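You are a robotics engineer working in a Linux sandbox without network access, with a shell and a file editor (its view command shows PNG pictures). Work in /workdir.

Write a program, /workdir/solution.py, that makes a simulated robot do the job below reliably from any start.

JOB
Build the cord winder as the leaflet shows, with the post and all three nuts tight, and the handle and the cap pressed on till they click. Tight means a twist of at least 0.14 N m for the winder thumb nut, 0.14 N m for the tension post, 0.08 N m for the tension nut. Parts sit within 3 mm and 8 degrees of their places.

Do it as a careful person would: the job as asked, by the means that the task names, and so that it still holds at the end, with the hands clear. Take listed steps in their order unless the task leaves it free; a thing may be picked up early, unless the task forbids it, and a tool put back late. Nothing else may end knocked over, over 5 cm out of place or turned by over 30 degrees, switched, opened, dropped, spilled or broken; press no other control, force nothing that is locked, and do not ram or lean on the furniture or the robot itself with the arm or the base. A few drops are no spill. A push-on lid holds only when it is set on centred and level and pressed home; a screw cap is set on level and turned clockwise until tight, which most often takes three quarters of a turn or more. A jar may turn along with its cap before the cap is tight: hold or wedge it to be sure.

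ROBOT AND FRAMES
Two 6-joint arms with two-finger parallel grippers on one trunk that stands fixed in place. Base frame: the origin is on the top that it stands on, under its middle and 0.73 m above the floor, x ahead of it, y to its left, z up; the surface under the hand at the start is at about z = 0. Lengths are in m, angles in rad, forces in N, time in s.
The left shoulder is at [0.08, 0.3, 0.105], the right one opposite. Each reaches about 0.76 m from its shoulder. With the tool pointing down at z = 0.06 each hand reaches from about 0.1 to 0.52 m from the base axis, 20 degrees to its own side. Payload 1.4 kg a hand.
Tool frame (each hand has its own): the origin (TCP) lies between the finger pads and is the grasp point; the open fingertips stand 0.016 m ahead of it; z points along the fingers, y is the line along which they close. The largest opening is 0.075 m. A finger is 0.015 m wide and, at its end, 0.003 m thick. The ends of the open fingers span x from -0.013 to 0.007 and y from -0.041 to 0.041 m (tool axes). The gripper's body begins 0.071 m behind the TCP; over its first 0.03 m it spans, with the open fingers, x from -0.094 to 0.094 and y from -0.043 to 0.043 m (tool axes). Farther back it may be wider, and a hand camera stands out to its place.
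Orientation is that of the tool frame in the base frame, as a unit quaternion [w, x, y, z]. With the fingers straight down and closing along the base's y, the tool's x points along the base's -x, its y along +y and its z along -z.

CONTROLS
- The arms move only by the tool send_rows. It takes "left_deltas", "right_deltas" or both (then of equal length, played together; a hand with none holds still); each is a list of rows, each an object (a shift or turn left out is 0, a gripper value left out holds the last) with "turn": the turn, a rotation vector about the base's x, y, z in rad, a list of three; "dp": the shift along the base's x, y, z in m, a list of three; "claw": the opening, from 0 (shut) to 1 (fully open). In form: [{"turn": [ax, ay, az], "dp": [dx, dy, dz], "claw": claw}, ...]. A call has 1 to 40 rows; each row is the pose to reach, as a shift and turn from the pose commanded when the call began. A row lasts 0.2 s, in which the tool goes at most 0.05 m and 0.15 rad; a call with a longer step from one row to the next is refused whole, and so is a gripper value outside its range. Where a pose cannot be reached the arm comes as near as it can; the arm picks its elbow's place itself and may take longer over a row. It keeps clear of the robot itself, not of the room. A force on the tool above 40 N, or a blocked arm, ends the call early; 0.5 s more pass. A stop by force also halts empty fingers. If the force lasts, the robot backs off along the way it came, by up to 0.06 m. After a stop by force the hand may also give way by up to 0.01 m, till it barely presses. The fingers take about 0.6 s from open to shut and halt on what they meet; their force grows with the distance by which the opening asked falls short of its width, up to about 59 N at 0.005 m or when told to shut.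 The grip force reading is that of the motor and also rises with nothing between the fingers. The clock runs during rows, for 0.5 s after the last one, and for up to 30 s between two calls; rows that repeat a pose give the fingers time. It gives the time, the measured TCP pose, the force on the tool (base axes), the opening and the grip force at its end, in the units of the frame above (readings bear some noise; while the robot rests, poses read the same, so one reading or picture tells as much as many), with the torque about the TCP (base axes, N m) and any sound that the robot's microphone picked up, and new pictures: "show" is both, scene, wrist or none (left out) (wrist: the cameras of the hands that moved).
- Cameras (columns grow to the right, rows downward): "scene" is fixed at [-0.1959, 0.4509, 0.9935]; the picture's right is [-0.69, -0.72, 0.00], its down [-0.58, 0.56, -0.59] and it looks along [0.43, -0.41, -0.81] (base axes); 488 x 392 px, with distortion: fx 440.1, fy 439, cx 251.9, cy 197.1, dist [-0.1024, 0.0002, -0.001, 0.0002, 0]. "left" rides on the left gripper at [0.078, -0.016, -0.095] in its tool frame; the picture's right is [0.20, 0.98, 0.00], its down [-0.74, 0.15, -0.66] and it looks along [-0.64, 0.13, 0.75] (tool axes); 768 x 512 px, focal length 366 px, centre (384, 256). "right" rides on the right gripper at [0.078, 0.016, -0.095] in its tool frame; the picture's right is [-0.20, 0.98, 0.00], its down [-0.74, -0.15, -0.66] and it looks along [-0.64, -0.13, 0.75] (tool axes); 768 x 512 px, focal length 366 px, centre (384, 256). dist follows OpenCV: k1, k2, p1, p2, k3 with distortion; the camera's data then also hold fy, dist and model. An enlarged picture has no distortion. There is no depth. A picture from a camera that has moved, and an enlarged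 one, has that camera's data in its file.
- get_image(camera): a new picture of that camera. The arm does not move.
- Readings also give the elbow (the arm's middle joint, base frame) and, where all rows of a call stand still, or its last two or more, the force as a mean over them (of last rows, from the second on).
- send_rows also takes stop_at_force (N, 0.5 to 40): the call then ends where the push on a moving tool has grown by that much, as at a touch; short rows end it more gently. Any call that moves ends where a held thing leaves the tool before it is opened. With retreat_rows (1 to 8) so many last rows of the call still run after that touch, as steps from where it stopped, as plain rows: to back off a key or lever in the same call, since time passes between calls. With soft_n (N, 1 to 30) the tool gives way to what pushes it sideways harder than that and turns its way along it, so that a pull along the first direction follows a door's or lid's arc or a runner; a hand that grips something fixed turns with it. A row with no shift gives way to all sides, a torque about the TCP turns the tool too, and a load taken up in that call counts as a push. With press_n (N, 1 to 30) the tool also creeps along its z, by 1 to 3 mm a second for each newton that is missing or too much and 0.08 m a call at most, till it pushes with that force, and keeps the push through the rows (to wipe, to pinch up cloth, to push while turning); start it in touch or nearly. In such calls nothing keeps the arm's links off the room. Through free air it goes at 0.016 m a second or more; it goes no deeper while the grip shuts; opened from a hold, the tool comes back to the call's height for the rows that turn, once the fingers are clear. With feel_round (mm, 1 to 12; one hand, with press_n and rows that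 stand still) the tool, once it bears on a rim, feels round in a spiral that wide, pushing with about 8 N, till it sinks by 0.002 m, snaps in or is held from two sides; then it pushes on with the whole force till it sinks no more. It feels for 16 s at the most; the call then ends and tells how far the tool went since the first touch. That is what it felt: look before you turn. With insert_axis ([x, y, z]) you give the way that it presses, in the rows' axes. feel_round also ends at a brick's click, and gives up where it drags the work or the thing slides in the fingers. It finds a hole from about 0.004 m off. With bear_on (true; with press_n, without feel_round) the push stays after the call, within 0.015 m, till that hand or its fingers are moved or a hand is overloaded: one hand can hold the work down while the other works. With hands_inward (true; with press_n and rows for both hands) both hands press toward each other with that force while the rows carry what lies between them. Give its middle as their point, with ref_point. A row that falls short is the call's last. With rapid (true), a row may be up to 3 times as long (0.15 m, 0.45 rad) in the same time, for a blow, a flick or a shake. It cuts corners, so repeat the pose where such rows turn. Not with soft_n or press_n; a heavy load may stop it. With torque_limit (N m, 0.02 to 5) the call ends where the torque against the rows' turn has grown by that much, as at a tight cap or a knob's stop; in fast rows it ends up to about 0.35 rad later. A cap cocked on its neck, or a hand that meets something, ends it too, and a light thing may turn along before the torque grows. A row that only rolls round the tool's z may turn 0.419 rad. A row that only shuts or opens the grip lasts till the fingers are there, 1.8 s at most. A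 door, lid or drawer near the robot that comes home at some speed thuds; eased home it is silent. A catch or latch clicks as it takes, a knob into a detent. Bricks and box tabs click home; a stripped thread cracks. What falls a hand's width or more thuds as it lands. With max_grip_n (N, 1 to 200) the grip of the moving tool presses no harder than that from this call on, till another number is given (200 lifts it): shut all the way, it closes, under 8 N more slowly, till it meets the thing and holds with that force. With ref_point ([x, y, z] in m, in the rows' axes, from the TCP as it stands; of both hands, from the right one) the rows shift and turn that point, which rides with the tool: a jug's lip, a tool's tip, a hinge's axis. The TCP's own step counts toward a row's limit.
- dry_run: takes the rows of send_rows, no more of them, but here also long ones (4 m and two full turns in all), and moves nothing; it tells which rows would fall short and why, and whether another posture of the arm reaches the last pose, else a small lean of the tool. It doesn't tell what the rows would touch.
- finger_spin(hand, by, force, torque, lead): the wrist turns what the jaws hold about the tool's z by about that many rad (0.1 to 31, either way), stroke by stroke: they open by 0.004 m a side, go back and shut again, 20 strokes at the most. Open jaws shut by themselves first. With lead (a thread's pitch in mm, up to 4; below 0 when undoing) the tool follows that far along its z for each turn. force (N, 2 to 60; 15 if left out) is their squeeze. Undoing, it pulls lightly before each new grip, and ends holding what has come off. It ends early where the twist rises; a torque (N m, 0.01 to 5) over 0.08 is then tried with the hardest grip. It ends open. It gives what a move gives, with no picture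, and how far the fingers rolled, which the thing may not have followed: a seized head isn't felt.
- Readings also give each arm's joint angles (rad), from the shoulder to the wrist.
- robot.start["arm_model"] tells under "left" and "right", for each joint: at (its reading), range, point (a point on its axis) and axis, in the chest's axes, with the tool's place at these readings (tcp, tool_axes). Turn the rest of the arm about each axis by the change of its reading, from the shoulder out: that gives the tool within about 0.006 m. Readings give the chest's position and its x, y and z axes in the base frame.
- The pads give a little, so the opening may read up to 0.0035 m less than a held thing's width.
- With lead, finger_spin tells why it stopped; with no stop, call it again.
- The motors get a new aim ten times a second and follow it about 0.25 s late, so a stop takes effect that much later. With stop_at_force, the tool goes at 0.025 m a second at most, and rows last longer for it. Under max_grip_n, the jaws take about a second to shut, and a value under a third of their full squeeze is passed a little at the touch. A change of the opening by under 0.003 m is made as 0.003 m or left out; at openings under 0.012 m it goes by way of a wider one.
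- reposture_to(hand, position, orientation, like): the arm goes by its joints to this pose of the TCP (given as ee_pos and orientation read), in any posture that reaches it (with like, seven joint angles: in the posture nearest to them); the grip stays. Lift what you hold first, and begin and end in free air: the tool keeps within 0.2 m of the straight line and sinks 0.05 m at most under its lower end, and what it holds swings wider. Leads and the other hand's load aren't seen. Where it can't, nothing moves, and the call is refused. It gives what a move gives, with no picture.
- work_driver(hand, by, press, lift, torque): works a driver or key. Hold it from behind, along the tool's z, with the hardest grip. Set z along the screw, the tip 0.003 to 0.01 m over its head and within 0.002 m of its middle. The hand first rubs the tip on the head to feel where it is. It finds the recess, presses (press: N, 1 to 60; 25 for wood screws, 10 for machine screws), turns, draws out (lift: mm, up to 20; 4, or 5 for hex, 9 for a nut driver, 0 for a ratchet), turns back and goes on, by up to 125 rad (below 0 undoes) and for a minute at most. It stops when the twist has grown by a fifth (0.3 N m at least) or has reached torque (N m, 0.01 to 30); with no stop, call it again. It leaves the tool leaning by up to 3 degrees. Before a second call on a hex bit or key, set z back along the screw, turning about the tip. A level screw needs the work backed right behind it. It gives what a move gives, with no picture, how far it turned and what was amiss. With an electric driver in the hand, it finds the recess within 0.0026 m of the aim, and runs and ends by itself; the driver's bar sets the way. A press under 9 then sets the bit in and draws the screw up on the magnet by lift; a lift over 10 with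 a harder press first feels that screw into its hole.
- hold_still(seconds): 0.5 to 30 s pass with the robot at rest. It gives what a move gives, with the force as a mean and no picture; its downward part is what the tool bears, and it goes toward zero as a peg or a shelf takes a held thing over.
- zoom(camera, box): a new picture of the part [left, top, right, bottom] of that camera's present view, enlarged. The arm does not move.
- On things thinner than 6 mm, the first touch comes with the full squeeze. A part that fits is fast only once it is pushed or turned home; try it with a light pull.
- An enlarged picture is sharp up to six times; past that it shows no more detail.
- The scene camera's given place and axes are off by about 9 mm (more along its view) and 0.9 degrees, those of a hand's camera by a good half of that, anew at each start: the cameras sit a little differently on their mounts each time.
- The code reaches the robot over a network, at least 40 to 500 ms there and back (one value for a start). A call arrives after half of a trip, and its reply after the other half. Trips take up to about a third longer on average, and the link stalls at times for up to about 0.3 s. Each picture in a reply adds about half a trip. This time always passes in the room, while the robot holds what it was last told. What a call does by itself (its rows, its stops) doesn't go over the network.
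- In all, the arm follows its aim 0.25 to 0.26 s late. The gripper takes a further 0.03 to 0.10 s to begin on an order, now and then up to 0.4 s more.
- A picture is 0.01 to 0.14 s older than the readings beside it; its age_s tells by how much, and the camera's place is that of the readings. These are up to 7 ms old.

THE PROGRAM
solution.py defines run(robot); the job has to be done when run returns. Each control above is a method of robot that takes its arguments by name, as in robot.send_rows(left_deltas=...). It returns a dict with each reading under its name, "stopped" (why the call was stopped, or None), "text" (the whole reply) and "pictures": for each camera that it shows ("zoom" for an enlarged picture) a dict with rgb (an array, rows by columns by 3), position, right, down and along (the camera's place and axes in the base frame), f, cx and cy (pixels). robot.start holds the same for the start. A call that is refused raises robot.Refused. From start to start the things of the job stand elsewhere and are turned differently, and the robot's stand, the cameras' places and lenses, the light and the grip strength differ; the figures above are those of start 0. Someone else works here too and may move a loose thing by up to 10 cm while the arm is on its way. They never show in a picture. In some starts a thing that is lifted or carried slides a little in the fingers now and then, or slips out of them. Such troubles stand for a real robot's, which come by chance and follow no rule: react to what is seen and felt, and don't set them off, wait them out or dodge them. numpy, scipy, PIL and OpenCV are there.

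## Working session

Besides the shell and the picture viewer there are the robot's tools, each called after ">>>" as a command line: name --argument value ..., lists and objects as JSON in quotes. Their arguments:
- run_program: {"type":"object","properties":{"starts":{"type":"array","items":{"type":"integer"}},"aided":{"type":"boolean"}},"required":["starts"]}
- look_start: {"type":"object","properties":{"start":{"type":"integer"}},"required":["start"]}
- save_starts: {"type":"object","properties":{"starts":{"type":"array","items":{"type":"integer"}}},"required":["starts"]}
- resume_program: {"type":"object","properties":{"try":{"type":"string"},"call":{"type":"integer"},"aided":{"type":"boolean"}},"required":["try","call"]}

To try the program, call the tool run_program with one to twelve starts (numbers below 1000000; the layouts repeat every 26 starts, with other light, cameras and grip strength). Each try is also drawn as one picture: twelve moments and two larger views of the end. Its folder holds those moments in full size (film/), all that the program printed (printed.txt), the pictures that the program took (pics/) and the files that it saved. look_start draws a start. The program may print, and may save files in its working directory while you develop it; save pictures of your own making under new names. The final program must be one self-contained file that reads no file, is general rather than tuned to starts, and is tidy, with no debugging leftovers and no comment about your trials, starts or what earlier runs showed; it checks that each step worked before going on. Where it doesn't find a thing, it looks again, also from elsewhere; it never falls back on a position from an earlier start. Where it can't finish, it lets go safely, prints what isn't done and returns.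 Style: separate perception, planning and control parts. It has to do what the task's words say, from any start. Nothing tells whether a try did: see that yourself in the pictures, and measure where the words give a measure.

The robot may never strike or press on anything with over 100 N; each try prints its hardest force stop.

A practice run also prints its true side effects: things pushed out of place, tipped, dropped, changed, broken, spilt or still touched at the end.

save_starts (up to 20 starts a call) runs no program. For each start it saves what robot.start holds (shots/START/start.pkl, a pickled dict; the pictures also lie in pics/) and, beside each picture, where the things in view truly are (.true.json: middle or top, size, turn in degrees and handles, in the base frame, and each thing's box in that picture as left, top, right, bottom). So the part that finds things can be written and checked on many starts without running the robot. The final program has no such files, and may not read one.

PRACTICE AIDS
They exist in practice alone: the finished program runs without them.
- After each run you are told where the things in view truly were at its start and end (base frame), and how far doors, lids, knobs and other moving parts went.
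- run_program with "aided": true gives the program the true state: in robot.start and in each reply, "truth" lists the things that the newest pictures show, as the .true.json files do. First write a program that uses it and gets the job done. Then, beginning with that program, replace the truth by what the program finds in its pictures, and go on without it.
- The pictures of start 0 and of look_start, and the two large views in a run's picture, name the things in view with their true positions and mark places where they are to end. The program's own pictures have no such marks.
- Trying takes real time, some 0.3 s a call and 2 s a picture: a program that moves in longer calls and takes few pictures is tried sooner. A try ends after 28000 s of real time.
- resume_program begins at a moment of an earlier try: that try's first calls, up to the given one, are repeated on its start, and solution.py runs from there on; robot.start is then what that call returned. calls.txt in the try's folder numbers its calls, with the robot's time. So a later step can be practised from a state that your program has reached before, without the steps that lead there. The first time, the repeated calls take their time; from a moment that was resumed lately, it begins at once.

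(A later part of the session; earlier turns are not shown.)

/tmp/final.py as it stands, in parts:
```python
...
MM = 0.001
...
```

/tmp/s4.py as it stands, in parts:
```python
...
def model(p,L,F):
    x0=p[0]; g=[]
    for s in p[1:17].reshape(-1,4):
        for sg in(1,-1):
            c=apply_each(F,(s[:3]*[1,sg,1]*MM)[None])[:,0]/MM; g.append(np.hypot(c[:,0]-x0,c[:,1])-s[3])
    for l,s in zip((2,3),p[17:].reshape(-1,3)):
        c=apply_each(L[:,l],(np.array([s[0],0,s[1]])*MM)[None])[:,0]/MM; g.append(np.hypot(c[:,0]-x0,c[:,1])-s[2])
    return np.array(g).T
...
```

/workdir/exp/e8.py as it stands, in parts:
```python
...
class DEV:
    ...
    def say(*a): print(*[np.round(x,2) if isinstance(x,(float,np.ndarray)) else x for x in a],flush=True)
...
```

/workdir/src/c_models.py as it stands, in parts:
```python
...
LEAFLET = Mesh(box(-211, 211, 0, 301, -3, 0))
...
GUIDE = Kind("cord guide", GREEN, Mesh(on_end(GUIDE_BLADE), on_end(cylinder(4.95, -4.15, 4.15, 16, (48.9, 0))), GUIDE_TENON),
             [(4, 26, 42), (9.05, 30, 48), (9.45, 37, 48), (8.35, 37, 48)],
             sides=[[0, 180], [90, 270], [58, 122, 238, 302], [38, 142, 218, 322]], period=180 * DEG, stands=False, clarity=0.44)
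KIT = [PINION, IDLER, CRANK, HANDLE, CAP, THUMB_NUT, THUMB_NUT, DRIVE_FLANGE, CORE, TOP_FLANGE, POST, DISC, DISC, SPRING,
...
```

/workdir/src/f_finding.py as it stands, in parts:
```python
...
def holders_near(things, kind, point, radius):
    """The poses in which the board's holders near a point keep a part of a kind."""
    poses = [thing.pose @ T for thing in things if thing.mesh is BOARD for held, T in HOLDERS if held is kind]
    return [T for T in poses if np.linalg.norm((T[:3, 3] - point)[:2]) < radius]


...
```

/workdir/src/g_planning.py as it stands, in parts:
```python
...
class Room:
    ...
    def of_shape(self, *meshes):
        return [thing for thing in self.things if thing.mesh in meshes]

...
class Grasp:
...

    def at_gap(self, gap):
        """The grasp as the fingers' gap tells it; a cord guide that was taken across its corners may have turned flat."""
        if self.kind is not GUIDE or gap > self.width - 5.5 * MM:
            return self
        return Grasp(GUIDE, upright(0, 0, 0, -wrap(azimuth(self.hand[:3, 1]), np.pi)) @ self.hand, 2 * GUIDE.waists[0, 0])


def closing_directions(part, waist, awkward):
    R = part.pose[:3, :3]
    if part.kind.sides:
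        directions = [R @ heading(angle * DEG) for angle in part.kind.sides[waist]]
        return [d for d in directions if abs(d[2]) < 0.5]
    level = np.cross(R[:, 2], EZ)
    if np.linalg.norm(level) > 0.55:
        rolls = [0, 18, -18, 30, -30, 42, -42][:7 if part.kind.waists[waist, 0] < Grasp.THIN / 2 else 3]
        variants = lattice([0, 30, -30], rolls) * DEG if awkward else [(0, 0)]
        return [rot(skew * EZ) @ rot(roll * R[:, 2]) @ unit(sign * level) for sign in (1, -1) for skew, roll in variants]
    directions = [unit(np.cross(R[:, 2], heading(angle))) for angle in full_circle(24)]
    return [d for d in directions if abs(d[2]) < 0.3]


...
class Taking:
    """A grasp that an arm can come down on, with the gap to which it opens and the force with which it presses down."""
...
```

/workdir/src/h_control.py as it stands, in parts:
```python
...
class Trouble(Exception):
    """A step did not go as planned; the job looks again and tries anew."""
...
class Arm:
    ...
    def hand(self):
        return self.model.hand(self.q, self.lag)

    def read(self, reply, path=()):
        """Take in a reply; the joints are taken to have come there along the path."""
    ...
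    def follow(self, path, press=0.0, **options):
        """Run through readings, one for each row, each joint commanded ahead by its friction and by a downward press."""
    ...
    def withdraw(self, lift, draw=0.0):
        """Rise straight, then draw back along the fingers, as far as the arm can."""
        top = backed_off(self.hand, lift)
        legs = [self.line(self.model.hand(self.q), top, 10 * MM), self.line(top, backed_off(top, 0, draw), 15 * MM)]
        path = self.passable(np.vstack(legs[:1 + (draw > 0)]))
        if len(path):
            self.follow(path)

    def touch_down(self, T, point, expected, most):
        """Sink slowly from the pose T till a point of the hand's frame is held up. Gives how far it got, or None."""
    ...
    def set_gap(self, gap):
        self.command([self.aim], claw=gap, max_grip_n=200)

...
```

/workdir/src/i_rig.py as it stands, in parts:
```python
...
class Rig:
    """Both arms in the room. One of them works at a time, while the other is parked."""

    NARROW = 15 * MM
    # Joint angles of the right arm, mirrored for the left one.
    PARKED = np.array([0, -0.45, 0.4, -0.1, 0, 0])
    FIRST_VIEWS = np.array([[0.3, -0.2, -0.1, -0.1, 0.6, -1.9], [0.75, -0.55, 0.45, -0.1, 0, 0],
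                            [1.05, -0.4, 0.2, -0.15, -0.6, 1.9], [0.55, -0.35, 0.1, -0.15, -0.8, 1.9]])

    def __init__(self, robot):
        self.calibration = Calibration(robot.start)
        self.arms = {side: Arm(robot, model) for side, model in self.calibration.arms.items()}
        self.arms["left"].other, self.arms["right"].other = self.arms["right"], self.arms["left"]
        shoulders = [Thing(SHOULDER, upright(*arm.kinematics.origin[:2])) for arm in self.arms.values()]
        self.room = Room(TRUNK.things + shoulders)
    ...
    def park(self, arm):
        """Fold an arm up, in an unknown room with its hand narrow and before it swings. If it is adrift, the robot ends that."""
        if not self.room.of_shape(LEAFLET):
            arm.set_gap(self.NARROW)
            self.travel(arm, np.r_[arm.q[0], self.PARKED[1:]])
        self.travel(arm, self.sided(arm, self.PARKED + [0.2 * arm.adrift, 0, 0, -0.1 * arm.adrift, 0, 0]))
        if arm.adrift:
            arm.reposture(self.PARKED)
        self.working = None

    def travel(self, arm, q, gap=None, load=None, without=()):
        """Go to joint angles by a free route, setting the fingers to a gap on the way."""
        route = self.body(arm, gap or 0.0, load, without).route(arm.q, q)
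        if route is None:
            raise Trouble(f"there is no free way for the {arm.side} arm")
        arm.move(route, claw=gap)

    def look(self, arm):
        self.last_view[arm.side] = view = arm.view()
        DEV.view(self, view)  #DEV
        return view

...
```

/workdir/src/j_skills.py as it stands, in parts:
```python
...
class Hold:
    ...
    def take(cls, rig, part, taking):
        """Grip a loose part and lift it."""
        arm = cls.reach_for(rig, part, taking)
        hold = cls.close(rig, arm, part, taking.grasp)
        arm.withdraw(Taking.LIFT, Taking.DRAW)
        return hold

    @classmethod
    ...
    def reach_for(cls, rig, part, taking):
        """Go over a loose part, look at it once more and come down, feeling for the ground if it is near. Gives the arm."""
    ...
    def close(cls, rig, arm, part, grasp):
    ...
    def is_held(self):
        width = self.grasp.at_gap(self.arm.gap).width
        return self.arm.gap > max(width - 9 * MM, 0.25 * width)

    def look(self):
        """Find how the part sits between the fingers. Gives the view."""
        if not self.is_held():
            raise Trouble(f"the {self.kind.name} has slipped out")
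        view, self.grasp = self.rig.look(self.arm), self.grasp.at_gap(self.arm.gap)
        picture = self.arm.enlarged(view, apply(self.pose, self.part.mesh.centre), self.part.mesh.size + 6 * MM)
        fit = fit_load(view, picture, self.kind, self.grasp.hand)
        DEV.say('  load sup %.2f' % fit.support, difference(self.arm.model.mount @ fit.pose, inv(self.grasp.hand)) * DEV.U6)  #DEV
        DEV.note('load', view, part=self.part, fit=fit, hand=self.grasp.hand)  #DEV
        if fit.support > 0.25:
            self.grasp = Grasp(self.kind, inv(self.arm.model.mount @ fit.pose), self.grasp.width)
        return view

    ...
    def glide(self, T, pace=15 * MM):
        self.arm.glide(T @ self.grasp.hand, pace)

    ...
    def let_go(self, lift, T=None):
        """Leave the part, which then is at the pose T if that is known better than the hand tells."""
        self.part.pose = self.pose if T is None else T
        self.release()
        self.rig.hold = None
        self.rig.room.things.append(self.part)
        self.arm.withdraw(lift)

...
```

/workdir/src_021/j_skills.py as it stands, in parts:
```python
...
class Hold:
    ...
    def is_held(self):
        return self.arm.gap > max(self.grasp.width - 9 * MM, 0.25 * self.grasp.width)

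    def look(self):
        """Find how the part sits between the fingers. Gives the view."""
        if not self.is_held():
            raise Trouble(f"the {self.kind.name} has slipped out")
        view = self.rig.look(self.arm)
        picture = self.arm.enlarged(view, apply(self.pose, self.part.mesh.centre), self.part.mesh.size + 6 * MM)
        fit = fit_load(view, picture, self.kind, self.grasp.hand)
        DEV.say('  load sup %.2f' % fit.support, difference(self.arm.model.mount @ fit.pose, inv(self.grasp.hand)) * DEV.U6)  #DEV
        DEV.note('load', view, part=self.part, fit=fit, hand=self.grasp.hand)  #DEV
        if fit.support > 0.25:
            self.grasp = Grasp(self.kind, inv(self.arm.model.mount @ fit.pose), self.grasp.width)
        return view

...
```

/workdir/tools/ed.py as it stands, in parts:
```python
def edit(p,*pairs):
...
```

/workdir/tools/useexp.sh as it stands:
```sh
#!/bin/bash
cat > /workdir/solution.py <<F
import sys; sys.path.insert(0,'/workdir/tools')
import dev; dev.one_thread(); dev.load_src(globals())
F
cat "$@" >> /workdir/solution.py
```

```bash
cd /workdir && ls -lt /tmp/*.py | head -5 && cat /tmp/d6.py && echo ------- && cat /tmp/d7.py; cat tools/moved.py
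```

```text
-rw-r--r-- 1 agent agent    407 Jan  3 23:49 /tmp/d7.py
-rw-r--r-- 1 agent agent    785 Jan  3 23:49 /tmp/d6.py
-rw-r--r-- 1 agent agent   1194 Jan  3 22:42 /tmp/d5.py
-rw-r--r-- 1 agent agent    726 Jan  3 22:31 /tmp/d4.py
-rw-r--r-- 1 agent agent   1207 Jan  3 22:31 /tmp/d2.py
exec(open('/workdir/tools/rp.py').read())
import re
for run in sorted(glob.glob('runs/025*'))+sorted(glob.glob('runs/024*')):
  R=Replay(run[5:]); L=open(run+'/log.txt').read().split('STEP cord guide')[1]; m=re.search(r'(\d+) +closed gap (.*)',L); n=int(m.group(1)); pl=re.search(r'plan (.*)',L).group(1)
  side='right' if 'right' in pl else 'left'
  def T(k,name): return next((np.r_[np.array(t['centre'])*1e3,t['yaw'],t['tilt']] for t in R.calls[k][2].get('truth',[]) if name in t['name']),np.zeros(5)*np.nan)
  print(run[9:],pl,m.group(2)[:13],'hand',(R.hand(n+1,side)-R.hand(n,side))[:3,3]*1e3,'closing',T(n,'guide')-T(n-1,'guide'),'lift',T(n+1,'guide')-T(n,'guide'),'board',T(n+1,'board')-T(n-1,'board'),R.calls[n+1][2][side+'_finger_gap'],R.calls[n+1][2][side+'_contact_force'])
-------
exec(open('/workdir/tools/rp.py').read())
R=Replay('025_start94')
for n in range(32,38):
    name,kw,r=R.calls[n]; print(n,name,[k for k in kw],r['left_finger_gap'],r['left_finger_force'],r['left_contact_force'],r['left_ee_pos'],r['stopped'],r.get('heard'))
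im=[cv2.imread('runs/025_start94/pics/000_%s.png'%c) for c in('scene','left')]
cv2.imwrite('v/a.png',np.hstack([cv2.resize(im[0],(637,512)),im[1]]))
# when did true things move in an aided run
import sys; sys.path.insert(0,'/workdir/tools')
import dev,numpy as np
np.set_printoptions(suppress=True,precision=0)
for run in sys.argv[2:]:
    L=dev.read_log('/workdir/runs/'+run); last={}; print(run)
    for n,name,kw,r,t in L:
        if n>int(sys.argv[1]): break
        for th in r.get('truth',[]):
            k=th['name']
            if k in('tension disc','winder thumb nut','cord cone'): continue
            c=np.array(th['centre'])*1e3
            if k in last and np.linalg.norm(c-last[k][1])>2: print('  ',k,last[k][0],'->',n,last[k][1],c,last[k][2],th['yaw'])
            if k not in last and 'leaflet' in k: print('   leaflet',n,c,th['yaw'])
            last[k]=(n,c,th['yaw'])
```

```bash
cd /workdir && python /tmp/d6.py 2>&1 | cut -c1-330
```

```text
start100 6.5 ('right', 50)  7.7 of 8.0 [1 hand [-13.3 -14.   25.1] closing [ 1.  0.  2. -4.  0.] lift [-12. -11.  25.   0.   1.] board [1. 0. 0. 1. 0.] 0.0077 [3.7, -1.0, 0.3]
start101 6.6 ('right', 54)  7.8 of 8.0 [0 hand [-15.9 -12.4  23.2] closing [ 0.  0.  0. -4.  0.] lift [-16. -10.  22.   0.   1.] board [0. 0. 0. 0. 0.] 0.0078 [1.7, -0.1, 0.0]
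start102 13.0 ('right', 50)  15.7 of 16.7  hand [-19.7  -8.1  12.2] closing [ 0.  0.  0. -5.  0.] lift [-19.  -6.  11.  -4.   1.] board [-20.   2.   6.  -4.   3.] 0.0147 [5.3, 0.5, -2.4]
start91 5.2 ('right', 50)  7.9 of 8.0 [0 hand [-10.4 -10.3  29.6] closing [-1.  1.  0.  0.  0.] lift [-10. -10.  30.   0.   0.] board [0. 0. 0. 0. 0.] 0.0079 [0.5, 1.3, -1.5]
start92 3.6 ('right', 24)  7.7 of 8.0 [1 hand [-9.1 -1.  33. ] closing [-1.  0.  0. -1.  0.] lift [-9.  0. 32.  0.  1.] board [0. 0. 0. 0. 0.] 0.0077 [2.5, -0.6, 0.3]
start93 3.6 ('right', 24)  8.0 of 8.0 [  hand [-9.5  2.7 37.2] closing [0. 0. 0. 1. 0.] lift [-9.  4. 37.  0.  0.] board [nan nan nan nan nan] 0.008 [3.5, -2.6, 1.0]
start94 6.0 ('right', 50)  7.6 of 8.0 [- hand [-15.7 -11.5  24.4] closing [ 1. -2.  0. -3.  1.] lift [-16.  -8.  24.   0.   1.] board [nan nan nan nan nan] 0.0076 [2.9, -0.9, 0.0]
start95 6.1 ('right', 50)  7.7 of 8.0 [0 hand [-14.9 -14.   24.2] closing [ 1. -1.  0. -3.  0.] lift [-15. -11.  23.   0.   1.] board [-1.  0.  0.  0.  0.] 0.0077 [3.1, -1.0, 0.0]
start96 2.9 ('right', 8)  7.8 of 8.0 [  hand [-3.7 -0.3 36.1] closing [0. 0. 0. 1. 0.] lift [-4.  0. 36. -1.  0.] board [nan nan nan nan nan] 0.0078 [0.2, -0.9, -1.3]
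start97 6.9 ('right', 54)  7.8 of 8.0 [0 hand [-16.5 -12.8  24.1] closing [ 0.  0.  0. -5.  0.] lift [-16. -10.  23.   0.   1.] board [0. 0. 0. 0. 0.] 0.0078 [7.1, -1.3, 0.3]
start98 2.6 ('right', 0)  7.8 of 8.0 [  hand [ 1.4  1.5 35.9] closing [0. 0. 0. 0. 0.] lift [ 0.  0. 35.  0.  0.] board [0. 0. 0. 0. 0.] 0.0078 [-0.1, -0.2, -2.2]
start99 6.6 ('right', 54)  7.6 of 8.0 [  hand [-14.6 -14.   22.8] closing [ 0.  0.  0. -4.  0.] lift [-14. -12.  22.   0.   1.] board [0. 0. 0. 0. 0.] 0.0076 [3.2, -2.0, 0.0]
start65 4.7 ('right', 37)  17.2 of 18.0  hand [-3.8 -6.2 34.3] closing [0. 0. 0. 0. 0.] lift [0. 0. 0. 0. 0.] board [0. 0. 0. 0. 0.] 0.0172 [-0.9, 0.4, -1.8]
start68 6.0 ('right', 50)  7.7 of 8.0 [- hand [-15.2 -11.3  24.3] closing [ 0.  0.  0. -3.  0.] lift [-15.  -8.  24.   0.   1.] board [nan nan nan nan nan] 0.0077 [2.9, -0.8, 0.4]
start75 6.9 ('right', 50)  22.4 of 23.6  hand [-0.2  0.7 36.9] closing [nan nan nan nan nan] lift [nan nan nan nan nan] board [0. 0. 0. 0. 0.] 0.0223 [-1.4, -1.4, -0.7]
start76 10.1 ('right', 50)  16.9 of 18.0  hand [-0.  -1.7 34.3] closing [0. 0. 0. 0. 0.] lift [0. 0. 0. 0. 0.] board [0. 0. 0. 0. 0.] 0.0169 [0.1, 0.1, -2.1]
```

```bash
cd /workdir && python - <<'E'
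exec(open('/workdir/tools/ed.py').read())
edit('i_rig.py',
(('''        """Fold an arm up, in an unknown room with its hand narrow and before it swings. If it is adrift, the robot ends that."""
        if not self.room.of_shape(LEAFLET):
            arm.set_gap(self.NARROW)
            self.travel(arm, np.r_[arm.q[0], self.PARKED[1:]])
'''),
'''        """Fold an arm up. If it is adrift, the robot ends that.

        In an unknown room it folds before it swings, edging on to the side to which it has been turned out of the way."""
        if not self.room.of_shape(LEAFLET):
            self.travel(arm, np.r_[arm.q[0] * (2.5 if abs(arm.q[0]) < 0.4 else 1), self.FOLDED])
'''),
('''    PARKED = np.array([0, -0.45, 0.4, -0.1, 0, 0])
''','''    PARKED, FOLDED = np.array([0, -0.45, 0.4, -0.1, 0, 0]), np.array([-0.45, 0.6, -0.3, 0, 0])
'''))
edit('c_models.py',
('''             [(4, 26, 42), (9.05, 30, 48), (9.45, 37, 48), (8.35, 37, 48)],
             sides=[[0, 180], [90, 270], [58, 122, 238, 302], [38, 142, 218, 322]], period''','''             [(4, 26, 42), (9.05, 30, 48), (9.45, 37, 48)],
             sides=[[0, 180], [90, 270], [58, 122, 238, 302]], period'''))
edit('g_planning.py',
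(('''
    def at_gap(self, gap):''','''

def closing_directions'''),''))
edit('j_skills.py',
('''        width = self.grasp.at_gap(self.arm.gap).width
        return self.arm.gap > max(width - 9 * MM, 0.25 * width)
''','''        return self.arm.gap > max(self.grasp.width - 9 * MM, 0.25 * self.grasp.width)
'''),
('''        view, self.grasp = self.rig.look(self.arm), self.grasp.at_gap(self.arm.gap)
''','''        view = self.rig.look(self.arm)
'''))
E
grep -n "def closed" -A8 src/g_planning.py; cat tools/ed.py; grep -n "is_held" -A3 src_021/j_skills.py | head -12
```

```text
215:    def closed(self, hand=None):
216-        """The grasp once the fingers have closed from this or another pose."""
217-        return Grasp(self.kind, self.centred(self.hand if hand is None else hand), self.width, self.cost)
218-
219-
220-def closing_directions(part, waist, awkward):
221-    R = part.pose[:3, :3]
222-    if part.kind.sides:
223-        directions = [R @ heading(angle * DEG) for angle in part.kind.sides[waist]]
def edit(p,*pairs):
    p='/workdir/src/'+p; s=open(p).read()
    for a,b in pairs:
        if isinstance(a,tuple):
            assert s.count(a[0])==1,(p,a,s.count(a[0]))
            i=s.index(a[0]); j=s.index(a[1],i+1) if a[1] else len(s); s=s[:i]+b+s[j:]
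        else:
            assert s.count(a)==1,(p,a,s.count(a)); s=s.replace(a,b)
    open(p,'w').write(s)
92:    def is_held(self):
93-        return self.arm.gap > max(self.grasp.width - 9 * MM, 0.25 * self.grasp.width)
94-
95-    def look(self):
--
97:        if not self.is_held():
98-            raise Trouble(f"the {self.kind.name} has slipped out")
99-        view = self.rig.look(self.arm)
100-        picture = self.arm.enlarged(view, apply(self.pose, self.part.mesh.centre), self.part.mesh.size + 6 * MM)
--
251:            if not self.hold.is_held():
252-                raise Trouble(f"the {kind.name} is not on its thread")
```

```bash
cd /workdir && python - <<'E'
exec(open('/workdir/tools/ed.py').read())
edit('h_control.py',
('''        """Rise straight, then draw back along the fingers, as far as the arm can."""
''','''        """Rise straight, then draw back along the fingers, as far as the arm can. Gives how far it stays under its aim."""
'''),
('''        if len(path):
            self.follow(path)

    def touch_down''','''        if not len(path):
            return 0.0
        self.follow(path)
        return self.model.hand(path[-1])[2, 3] - self.hand[2, 3]

    def touch_down'''))
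edit('j_skills.py',
('''        """Grip a loose part and lift it."""
        arm = cls.reach_for(rig, part, taking)
        hold = cls.close(rig, arm, part, taking.grasp)
        arm.withdraw(Taking.LIFT, Taking.DRAW)
        return hold
''','''        """Grip a loose part and lift it; one that is kept in a holder has to come straight out of it first."""
        arm = cls.reach_for(rig, part, taking)
        hold = cls.close(rig, arm, part, taking.grasp)
        kept = bool(holders_near(rig.room.things, part.kind, part.middle, 9 * MM))
        shortfall = kept and arm.withdraw(28 * MM)  #DEV
        DEV.say('  pull out', shortfall * 1e3, arm.force)  #DEV
        if shortfall > 13 * MM:  #DEVIF kept and arm.withdraw(28 * MM) > 13 * MM
            hold.glide(hold.origin, 8 * MM)
            hold.let_go(Taking.LIFT)
            raise Trouble(f"the {part.kind.name} sticks in its holder")
        arm.withdraw(Taking.LIFT * (not kept), Taking.DRAW)
        return hold
'''))
E
cat tools/build.py; cat tools/wrapper.py | head -120
```

```text
# builds the final single file from src/ ; usage: build.py out
import glob,sys,ast,re,collections
src=''.join(open(f).read() for f in sorted(glob.glob('/workdir/src/*.py')))
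src=''.join(l for l in src.splitlines(True) if '#DEV' not in l)
assert 'DEV' not in src
sys.path.insert(0,'/workdir/tools'); import wrapper; src=wrapper.wrapped(src)
open(sys.argv[1],'w').write(src); tree=ast.parse(src)
used=collections.Counter(n.id for n in ast.walk(tree) if isinstance(n,ast.Name) and isinstance(n.ctx,ast.Load))
attrs=collections.Counter(n.attr for n in ast.walk(tree) if isinstance(n,ast.Attribute) and isinstance(n.ctx,ast.Load))
import builtins
defined=set(dir(builtins))
for n in ast.walk(tree):
    if isinstance(n,(ast.FunctionDef,ast.ClassDef)):
        defined.add(n.name)
        if not used[n.name] and not attrs[n.name] and not n.name.startswith('__') and n.name!='run': print('unused def',n.name,n.lineno)
    if isinstance(n,ast.arg): defined.add(n.arg)
    if isinstance(n,ast.ExceptHandler) and n.name: defined.add(n.name)
    if isinstance(n,(ast.Import,ast.ImportFrom)):
        for a in n.names:
            defined.add(a.asname or a.name)
            if not used[a.asname or a.name]: print('unused import',a.name)
    if isinstance(n,ast.Name) and isinstance(n.ctx,ast.Store):
        defined.add(n.id)
        if not used[n.id] and not attrs[n.id] and n.id!='_': print('unused name',n.id,n.lineno)
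    if isinstance(n,ast.Attribute) and isinstance(n.ctx,ast.Store) and not attrs[n.attr]: print('unused attr',n.attr,n.lineno)
    if isinstance(n,ast.FunctionDef):
        loc={m.id for m in ast.walk(n) if isinstance(m,ast.Name) and isinstance(m.ctx,ast.Load)}
        for a in n.args.args:
            if a.arg not in loc and a.arg not in('self','cls'): print('unused arg',n.name,a.arg)
        for m in ast.walk(n):
            if isinstance(m,ast.Name) and isinstance(m.ctx,ast.Store) and m.id not in loc and m.id!='_': print('unused local',n.name,m.id,m.lineno)
print('undefined',set(used)-defined)
L=src.splitlines(); print(len(L),'lines; longest',max(map(len,L)),'over 130:',sum(len(l)>130 for l in L),'over 120:',sum(len(l)>120 for l in L))
# wraps long lines without changing the AST
import tokenize,io,ast
W=120
def once(src):
    L=src.splitlines(True); toks=list(tokenize.generate_tokens(io.StringIO(src).readline)); stack=[]; info={}
    for i,t in enumerate(toks):
        r=t.start[0]
        if len(L[r-1].rstrip('\n') if r<=len(L) else '')>W and t.type in(tokenize.OP,tokenize.NAME,tokenize.NUMBER,tokenize.STRING): info.setdefault(r,[]).append((t,list(stack),toks[i-1],toks[i+1]))
        if t.type==tokenize.OP and t.string in '([{': stack.append(t.end[1] if toks[i+1].start[0]==r and toks[i+1].type!=tokenize.NL else -1)
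        if t.type==tokenize.OP and t.string in ')]}': stack.pop()
    PR={'for':0,'if':1,'else':1.5,'or':2,'and':2.5,',':1,'<':5,'>':5,'|':5,'&':5,'+':6,'-':6,'*':8,'/':8,'@':8}
    for r,items in info.items():
        line=L[r-1].rstrip('\n'); ind=len(line)-len(line.lstrip()); c=[]
        whole=not items[0][1] and items[-1][3].type==tokenize.NEWLINE; head=None
        if whole:
            if items[0][0].string in('return','if','elif','while'): head=items[0][0].end[1]+1
            else:
                eq=[t for t,s,_,_ in items if not s and t.string in('=','+=','-=','*=','|=','&=')]
                if eq and items[0][0].string not in('for','def'): head=eq[-1].end[1]+1
        for k,(t,s,prev,nxt) in enumerate(items):
            if k==0 or t.string not in PR or t.type==tokenize.STRING: continue
            if t.string!=',' and (line[t.start[1]-1]!=' ' or line[t.end[1]:t.end[1]+1]!=' '): continue
            if t.string==',':
                same=[u.string for u,su,_,_ in items[:k] if su==s and u.string in('for','in','lambda')]
                if same and same[-1]!='in': continue
            cut=t.end[1] if t.string==',' else t.start[1]; a,b=line[:cut].rstrip(),line[cut:].lstrip()
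            if not b: continue
            if s: col=s[-1] if s[-1]>=0 else ind
            elif head and cut>head:
                a=a[:head]+'('+a[head:]; b=b[:-1]+'):' if b.endswith(':') else b+')'; col=head+1+4*(items[0][0].string=='if')
            else: continue
            b=' '*col+b
            if len(a)<=W and len(b)<len(line)-8: c.append((3*len(s)+PR[t.string]+12*(len(b)>W)+0.02*col+0.015*abs(len(a)-100)+3*(len(b.strip())<14),a,b))
        if c: _,a,b=min(c); L[r-1]=a+'\n'+b+'\n'
    return ''.join(L)
def wrapped(src):
    ref=ast.dump(ast.parse(src))
    for _ in range(4): src=once(src)
    assert ast.dump(ast.parse(src))==ref
    return src
```

```bash
cd /workdir && python - <<'E'
exec(open('/workdir/tools/ed.py').read())
edit('j_skills.py',
('''        shortfall = kept and arm.withdraw(28 * MM)  #DEV
        DEV.say('  pull out', shortfall * 1e3, arm.force)  #DEV
        if shortfall > 13 * MM:  #DEVIF kept and arm.withdraw(28 * MM) > 13 * MM
''','''        shortfall = arm.withdraw(28 * MM) if kept else 0.0
        kept and DEV.say('  pull out', shortfall * 1e3, arm.force)  #DEV
        if shortfall > 13 * MM:
'''))
E
python tools/build.py /tmp/final.py && tools/useexp.sh exp/full.py && python -c "exec(open('/workdir/solution.py').read())" && grep -n "PRINT\|STEP" runs/025_start96/log.txt | cut -c1-150; cat tools/L.sh
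```

```text
unused arg hides eye
undefined set()
3582 lines; longest 127 over 130: 0 over 120: 29
78: 109 STEP reel pinion t 250 cpu 50
94: 137 STEP idler gear t 306 cpu 53
113: 182 STEP crank wheel t 376 cpu 56
121: 188 PRINT Trying again, as the crank wheel is not where it was
142: 225 STEP crank handle t 445 cpu 63
181: 287 STEP idler cap t 544 cpu 68
199: 319 STEP thumb nut on the crank wheel t 594 cpu 69
232: 440 STEP drive flange t 862 cpu 71
250: 477 STEP reel core t 915 cpu 74
271: 549 PRINT Trying again, as the reel core does not go down
287: 613 PRINT Trying again, as the reel core does not go down
303: 677 PRINT Trying again, as the reel core does not go down
306: 685 STEP top flange t 1207 cpu 79
328: 747 PRINT Trying again, as the top flange does not go down
343: 798 STEP thumb nut on the reel t 1368 cpu 82
373: 897 STEP tension post t 1601 cpu 85
424:1038 STEP lower tension disc t 1903 cpu 90
440:1069 STEP upper tension disc t 1953 cpu 92
460:1110 STEP tension spring t 2016 cpu 94
476:1140 STEP cord guide t 2065 cpu 97
491:1165 STEP tension nut t 2105 cpu 99
505:1195 PRINT Trying again, as there is no room to turn the tension nut
526:1288 PRINT The cord winder is built.
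#!/bin/bash
grep -v "riddle\| search \|stroke\|twist \|colour\|board sup" /workdir/runs/$1/log.txt | tr -s ' ' | awk "\$1>=$2 && \$1<=$3" | cut -c1-${W:-160}
```

```bash
cd /workdir && W=200 tools/L.sh 025_start96 440 800; W=200 tools/L.sh 025_start96 1165 1290
```

```text
 440 check sup 0.43 vis 1.00 [ 0.1 -0.3 -1.3 0.1 0.2 0.7]
 440 STEP drive flange t 862 cpu 71
 443 inspect drive flange left [447.2 6. 5.5] 0/z-0/0.67/1.00 180/z-0/0.29/-0.10 lead 0.40
 443 plan 3.1 ('left', 8) 
 446 refit sup 0.62 [ 0.31 0.92 -0.87] doubt 1.8
 450 touch below 1.0 -0.43 [ 0.8 -1.2 5.8]
 452 closed gap 26.5 of 28.2 [ 0.88 -0.15 -0.45] [-2.6 2. 1. ]
 456 load sup 0.67 [ 0.1 0.2 1.2 -0.1 0.2 0.2]
 457 wheel 0.52 0.47 [-0. -0.9 1.4 -0.2 0.8 31.9]
 457 hover lean 8 gap 26.5 [ 0.6 1.3 0.6 0. -0. 0. ] true z 109 (est 108.1) tilt 1 yaw -136
 462 gate 66.9 try 0 droop 0.0 [-0.4 -0.2 72.9] [-1.2 0.7 60.4] [0.2 0.6 0.9] true z 97 (est 96.2) tilt 1 yaw -135
 464 gate 56.5 try 0 droop 0.0 [-0.4 0.2 60.6] [-1.3 0.5 49.9] [-0.1 -0.6 0.5] true z 87 (est 85.7) tilt 1 yaw -135
 472 keyed flats 3 flange 3 true z 43 (est 42.1) tilt 1 yaw -118 pinion [31.0]
 477 check sup 0.60 vis 0.82 [-0. -1.1 2.2 -1.6 -0.6 6.3]
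 477 STEP reel core t 915 cpu 74
 481 inspect reel core right [ 432.9 -159.8 34.2] 0/z-0/0.48/1.00 90/z5/0.36/0.18 lead 0.19
 481 plan 4.1 ('right', 32) 
 484 refit sup 0.76 [-5.6 0.7 12.7] doubt 1.6
 488 touch below 26.0 None [0.2 0.7 1. ]
 489 closed gap 33.5 of 34.0 [ 0.1 1. -0.7] [0.4 1.3 1.5]
 493 load sup 0.67 [ 2.1 0.2 -6.2 1.8 3.9 3.5]
 493 hover lean 36 gap 33.5 [0.46 0.59 0.47 0.13 0.07 0.01] true z 127 (est 127.1) tilt 6 yaw -143
 500 gate 61.1 try 0 droop 3.5 [-0.8 -1.8 56.6] [-1.2 -1.3 51.8] [0.9 2.3 1.1] true z 108 (est 109.3) tilt 2 yaw -139
 503 gate 5.6 try 0 droop -0.9 [-0.3 0.1 7.6] [2.4 4.7 5.3] [0.9 0.4 3.8] true z 63 (est 62.7) tilt 5 yaw -140
 510 gate 5.6 try 1 droop 1.4 [0.8 1.4 8.9] [2.3 3.7 5.9] [0.3 1. 5.1] true z 64 (est 63.3) tilt 6 yaw -140
 514 gate 5.6 try 2 droop 1.0 [-0.2 0.3 8.8] [0.9 4.1 5.8] [1.7 1.2 4.2] true z 64 (est 63.2) tilt 6 yaw -140
 521 gate 5.6 try 3 droop 0.1 [1.1 2.4 8.8] [2.5 5.2 5.7] [0.2 1.4 5.5] true z 64 (est 63.1) tilt 6 yaw -140
 528 gate 5.6 try 4 droop 0.4 [-0.4 1.1 10.6] [1.4 3.9 5.7] [1. 0.5 3.6] true z 64 (est 63.2) tilt 7 yaw -140
 535 gate 5.6 try 5 droop 0.1 [ 2.2 3.7 10.7] [4. 5.4 5.6] [-0.4 -0.5 2.4] true z 64 (est 63.1) tilt 7 yaw -140
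 542 gate 5.6 try 6 droop 1.9 [0.5 0.4 9.6] [1.3 1.9 6. ] [-0.7 0.2 3.4] true z 64 (est 63.4) tilt 7 yaw -140
 549 gate 5.6 try 7 droop 2.2 [2.6 3.7 8.6] [3.7 4.9 6.2] [1.4 1. 2.2] true z 64 (est 63.6) tilt 6 yaw -140
 549 PRINT Trying again, as the reel core does not go down
 557 check sup 0.79 vis 0.85 [-0.7 -0.9 5.6 -0.1 0.1 1.3]
 561 check sup 0.77 vis 0.94 [-0.7 -0.7 5.8 0.1 -0.1 0.5]
 564 check sup 0.81 vis 1.00 [-0.5 -1.2 5.3 0. -0.1 -0.1]
 572 closed gap 32.9 of 34.0 [0.19 0.6 0.38] [-1.6 1.9 1.5]
 577 gate 5.6 try 0 droop 1.1 [-0.1 -0.2 7.4] [-0.3 0.4 4.6] [ 0.8 -0.5 4.7] true z 63 (est 62.1) tilt 0 yaw -140
 580 gate 5.6 try 1 droop 1.5 [-0.4 0.3 9.6] [-0.9 1. 4.4] [-0.8 -0.1 5. ] true z 63 (est 61.8) tilt 0 yaw -140
 587 gate 5.6 try 2 droop 2.4 [ 0.5 -0.7 10.5] [-1.1 0.3 4.3] [0. 0.2 5.8] true z 63 (est 61.7) tilt 0 yaw -141
 591 gate 5.6 try 3 droop 0.8 [-0.3 0.1 7.9] [-0.4 0.2 4.3] [-0.4 0.1 5.2] true z 63 (est 61.8) tilt 0 yaw -140
 598 gate 5.6 try 4 droop 0.9 [-0.5 -0.4 8. ] [-1.3 -0.3 4. ] [ 0. -0.3 5.7] true z 63 (est 61.4) tilt 0 yaw -141
 602 gate 5.6 try 5 droop 0.3 [0.1 0.3 9.7] [-0.5 0.5 4.2] [0.3 0.2 4.6] true z 63 (est 61.7) tilt 1 yaw -141
 609 gate 5.6 try 6 droop 0.6 [-1.4 -0.3 8. ] [-1.3 -0.5 4.3] [-0.4 0.1 5.1] true z 63 (est 61.7) tilt 1 yaw -141
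 613 gate 5.6 try 7 droop 1.1 [ 0.1 0.4 10.1] [-1.1 1.5 4.3] [0.7 0.2 6.4] true z 63 (est 61.8) tilt 3 yaw -141
 613 PRINT Trying again, as the reel core does not go down
 621 check sup 0.75 vis 0.95 [-1.1 -0.6 4.6 2. -1.3 2.3]
 624 check sup 0.78 vis 0.95 [-1.2 -1.8 5.6 2. -1.2 0.2]
 627 check sup 0.81 vis 1.00 [-1. -2. 5.7 2.1 -1.3 0. ]
 635 closed gap 32.7 of 34.0 [ 1.2 -0.8 2.2] [ 0.1 -0.1 -0.5]
 639 gate 5.6 try 0 droop 2.3 [ 0.2 -0.2 9.9] [-0.6 0.6 4.9] [ 1.3 -0.2 5.3] true z 63 (est 62.5) tilt 3 yaw -142
 643 gate 5.6 try 1 droop 1.5 [-0. 0.2 9.7] [-0.6 0.2 4.9] [0.6 0.6 7.5] true z 63 (est 62.4) tilt 3 yaw -142
 650 gate 5.6 try 2 droop 1.0 [-0.6 -0.6 8.2] [-0.8 -0.3 4.8] [ 0.7 -0.6 6.5] true z 63 (est 62.3) tilt 3 yaw -143
 654 gate 5.6 try 3 droop -0.8 [-0.4 -0.2 10.1] [-0.9 0.1 4.3] [-0.7 0.7 7.4] true z 63 (est 61.9) tilt 5 yaw -143
 660 gate 5.6 try 4 droop 1.1 [0.1 0.1 8.1] [-0.7 -0.5 5. ] [0.4 0.4 4.9] true z 64 (est 62.6) tilt 6 yaw -144
 665 gate 5.6 try 5 droop 0.3 [ 0.2 0.1 10.3] [-0.7 0.3 3.8] [1.6 0.1 6.4] true z 62 (est 61.3) tilt 6 yaw -144
 672 gate 5.6 try 6 droop 1.0 [-0.3 -1.6 9.2] [-0.9 -1.6 4. ] [ 2.1 -0.8 7.3] true z 63 (est 61.6) tilt 6 yaw -144
 677 gate 5.6 try 7 droop 0.3 [ 0.2 -0.3 9.4] [-0.6 -0.7 7. ] [1.7 0.2 6.3] true z 66 (est 64.5) tilt 7 yaw -144
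 677 PRINT Trying again, as the reel core does not go down
 685 check sup 0.43 vis 0.90 [ 0.2 -1.2 -0.8 0.2 -0.2 0.8]
 685 STEP top flange t 1207 cpu 79
 689 inspect top flange right [ 304.7 -342.9 5.6] 0/z-1/0.91/1.00 176/z3/0.39/0.13 lead 0.63
 689 plan 3.8 ('right', 24) 
 692 refit sup 0.98 [-1.8 1.3 -0.4] doubt 1.3
 696 touch below 2.4 0.76 [-1.7 -3. 6.2]
 699 closed gap 55.1 of 56.0 [ 0.49 -0. 0.16] [-0.4 0.5 0.3]
 703 load sup 0.94 [-0.3 -0.2 1.6 -0.1 -0.5 0.2]
 703 hover lean 25 gap 55.1 [-0.4 0.9 0.95 0.31 0.06 0.08] true z 116 (est 114.4) tilt 1 yaw 87
 708 gate 23.4 try 0 droop 1.9 [ 0. 0. 26.6] [-0.5 -1. 15.1] [3. 2.4 1. ] true z 96 (est 94.9) tilt 1 yaw 88
 711 gate 13.0 try 0 droop 0.0 [ 0.1 -0.1 13.5] [-0.7 0.6 10. ] [2.3 1.5 3. ] true z 92 (est 89.8) tilt 2 yaw 88
 716 gate 5.7 try 0 droop 0.0 [-0.7 0.6 10. ] [-2.3 2. 8.9] [ 2.6 -1. 6.6] true z 91 (est 88.7) tilt 3 yaw 87
 721 gate 5.7 try 1 droop 0.0 [-0.8 0.6 9.9] [-0.7 0.9 9.1] [ 2.3 -1.8 5. ] true z 91 (est 88.9) tilt 3 yaw 87
 726 gate 5.7 try 2 droop 0.0 [-0.6 1.8 9.9] [-0.7 1.7 9. ] [-0.9 -2.7 4.5] true z 91 (est 88.8) tilt 3 yaw 88
 728 gate 5.7 try 3 droop 0.0 [-0.4 -0.2 9.7] [-0.1 0.1 9. ] [-3. -3.9 3.1] true z 91 (est 88.8) tilt 3 yaw 88
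 733 gate 5.7 try 4 droop 0.0 [-0.7 -0.4 10.3] [0.1 2.1 8.7] [ 2. -0.2 5. ] true z 91 (est 88.5) tilt 2 yaw 88
 737 gate 5.7 try 5 droop 0.0 [ 0.1 -0.4 10.6] [0.3 0.4 9.7] [-2.2 -3.7 2.2] true z 92 (est 89.5) tilt 2 yaw 88
 742 gate 5.7 try 6 droop 0.0 [-0.5 0.5 10.6] [-1.8 1.7 8.8] [ 1.8 -0.4 6.1] true z 91 (est 88.6) tilt 2 yaw 88
 747 gate 5.7 try 7 droop 0.0 [ 0.4 -0.3 11.1] [ 0.8 0.8 10.4] [ 0.8 -3.8 4.8] true z 92 (est 90.2) tilt 2 yaw 88
 747 PRINT Trying again, as the top flange does not go down
 755 check sup 0.98 vis 0.93 [ 0.2 2.9 9.7 -1. 0. 0.6]
 759 check sup 0.75 vis 1.00 [-0.3 4.2 13. -2.1 0.4 0.7]
 762 check sup 0.93 vis 0.98 [ 1. 1.5 10.5 -2.7 0.2 0.1]
 768 closed gap 53.7 of 56.0 [ 1.6 -0.7 1.5] [ 1.1 -0.3 0.3]
 773 gate 5.7 try 0 droop 0.0 [-1.3 0.1 9.8] [-0.9 -0.6 8.4] [ 1.3 0.9 10. ] true z 92 (est 88.2) tilt 3 yaw 87
 778 gate 5.7 try 1 droop 0.0 [-0.9 -0.2 9.2] [-1.2 -1.2 8.4] [1. 1.6 8.8] true z 92 (est 88.2) tilt 3 yaw 88
 783 gate 5.7 try 2 droop 0.0 [-0.9 -1.6 9.3] [-0.7 -1.7 8.6] [-0.5 0.6 7.2] true z 92 (est 88.5) tilt 4 yaw 87
 784 gate 5.7 try 3 droop 0.0 [0.4 0.1 8.6] [ 0.1 -0.6 8.3] [0.7 1.1 9.1] true z 92 (est 88.1) tilt 4 yaw 88
 789 gate 5.7 try 4 droop 0.0 [-1.2 -2.8 9. ] [-1. -2.5 8.9] [-0.9 0.6 6.6] true z 92 (est 88.7) tilt 4 yaw 87
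 792 gate 5.7 try 5 droop 0.0 [0.3 0.3 9.3] [-0.6 -1.6 -1.5] [-0.9 1.2 1.3] true z 81 (est 78.3) tilt 3 yaw 88
 798 check sup 0.84 vis 0.92 [ 0.2 1.5 -0.8 -0.7 -0.3 0.7]
 798 STEP thumb nut on the reel t 1368 cpu 82
1165 check sup 0.97 vis 0.86 [ 0.2 -0.5 -1.2 0.1 0.5 -0.9]
1165 STEP tension nut t 2105 cpu 99
1168 inspect tension nut right [ 457.4 -293. 6.5] 0/z-0/0.73/1.00 179/z3/0.47/0.44 39/z7/0.52/0.40 39/z7/0.51/0.39 73/z-2/0.50/0.36 lead 0.36
1168 plan 3.2 ('right', 8) 
1171 refit sup 0.71 [-0.1 1. -2.1] doubt 1.5
1174 touch below 2.6 1.2 [-0.4 1.5 6. ]
1176 closed gap 18.9 of 19.6 [ 1. -0.1 2.2] [-0.2 0.3 -0.1]
1180 load sup 0.60 [-0.6 -0.1 1. 0.1 1.1 0.8]
1180 hover lean 7 gap 18.9 [ 1.1 -0.4 0.2 -0.2 0.1 -0.1] true z 93 (est 92.2) tilt 2 yaw 8
1187 gate 11.1 try 0 droop 0.6 [-0.4 -0.4 12.9] [-0.9 -2. 8.8] [-0.3 0.5 3. ] true z 83 (est 81.4) tilt 1 yaw 8
1194 gate 11.1 try 1 droop 0.8 [-0.8 0.2 13.9] [-1. 0.2 6. ] [1.4 3.6 2. ] true z 79 (est 78.7) tilt 0 yaw 8
1195 PRINT Trying again, as there is no room to turn the tension nut
1203 check sup 0.68 vis 0.97 [-0.5 0. 5.3 -0.3 -1.4 0.8]
1206 check sup 0.69 vis 1.00 [ 0.4 -0. 6.3 -0.3 0.1 -2.1]
1214 closed gap 18.9 of 19.6 [0.01 0.05 0.47] [-0.1 0. -0.7]
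1222 arc [ -0. 240.6]
1287 check sup 0.68 vis 1.00 [ 0.6 -0.8 -1.1 0.6 1.6 -1.1]
1288 PRINT The cord winder is built.
```

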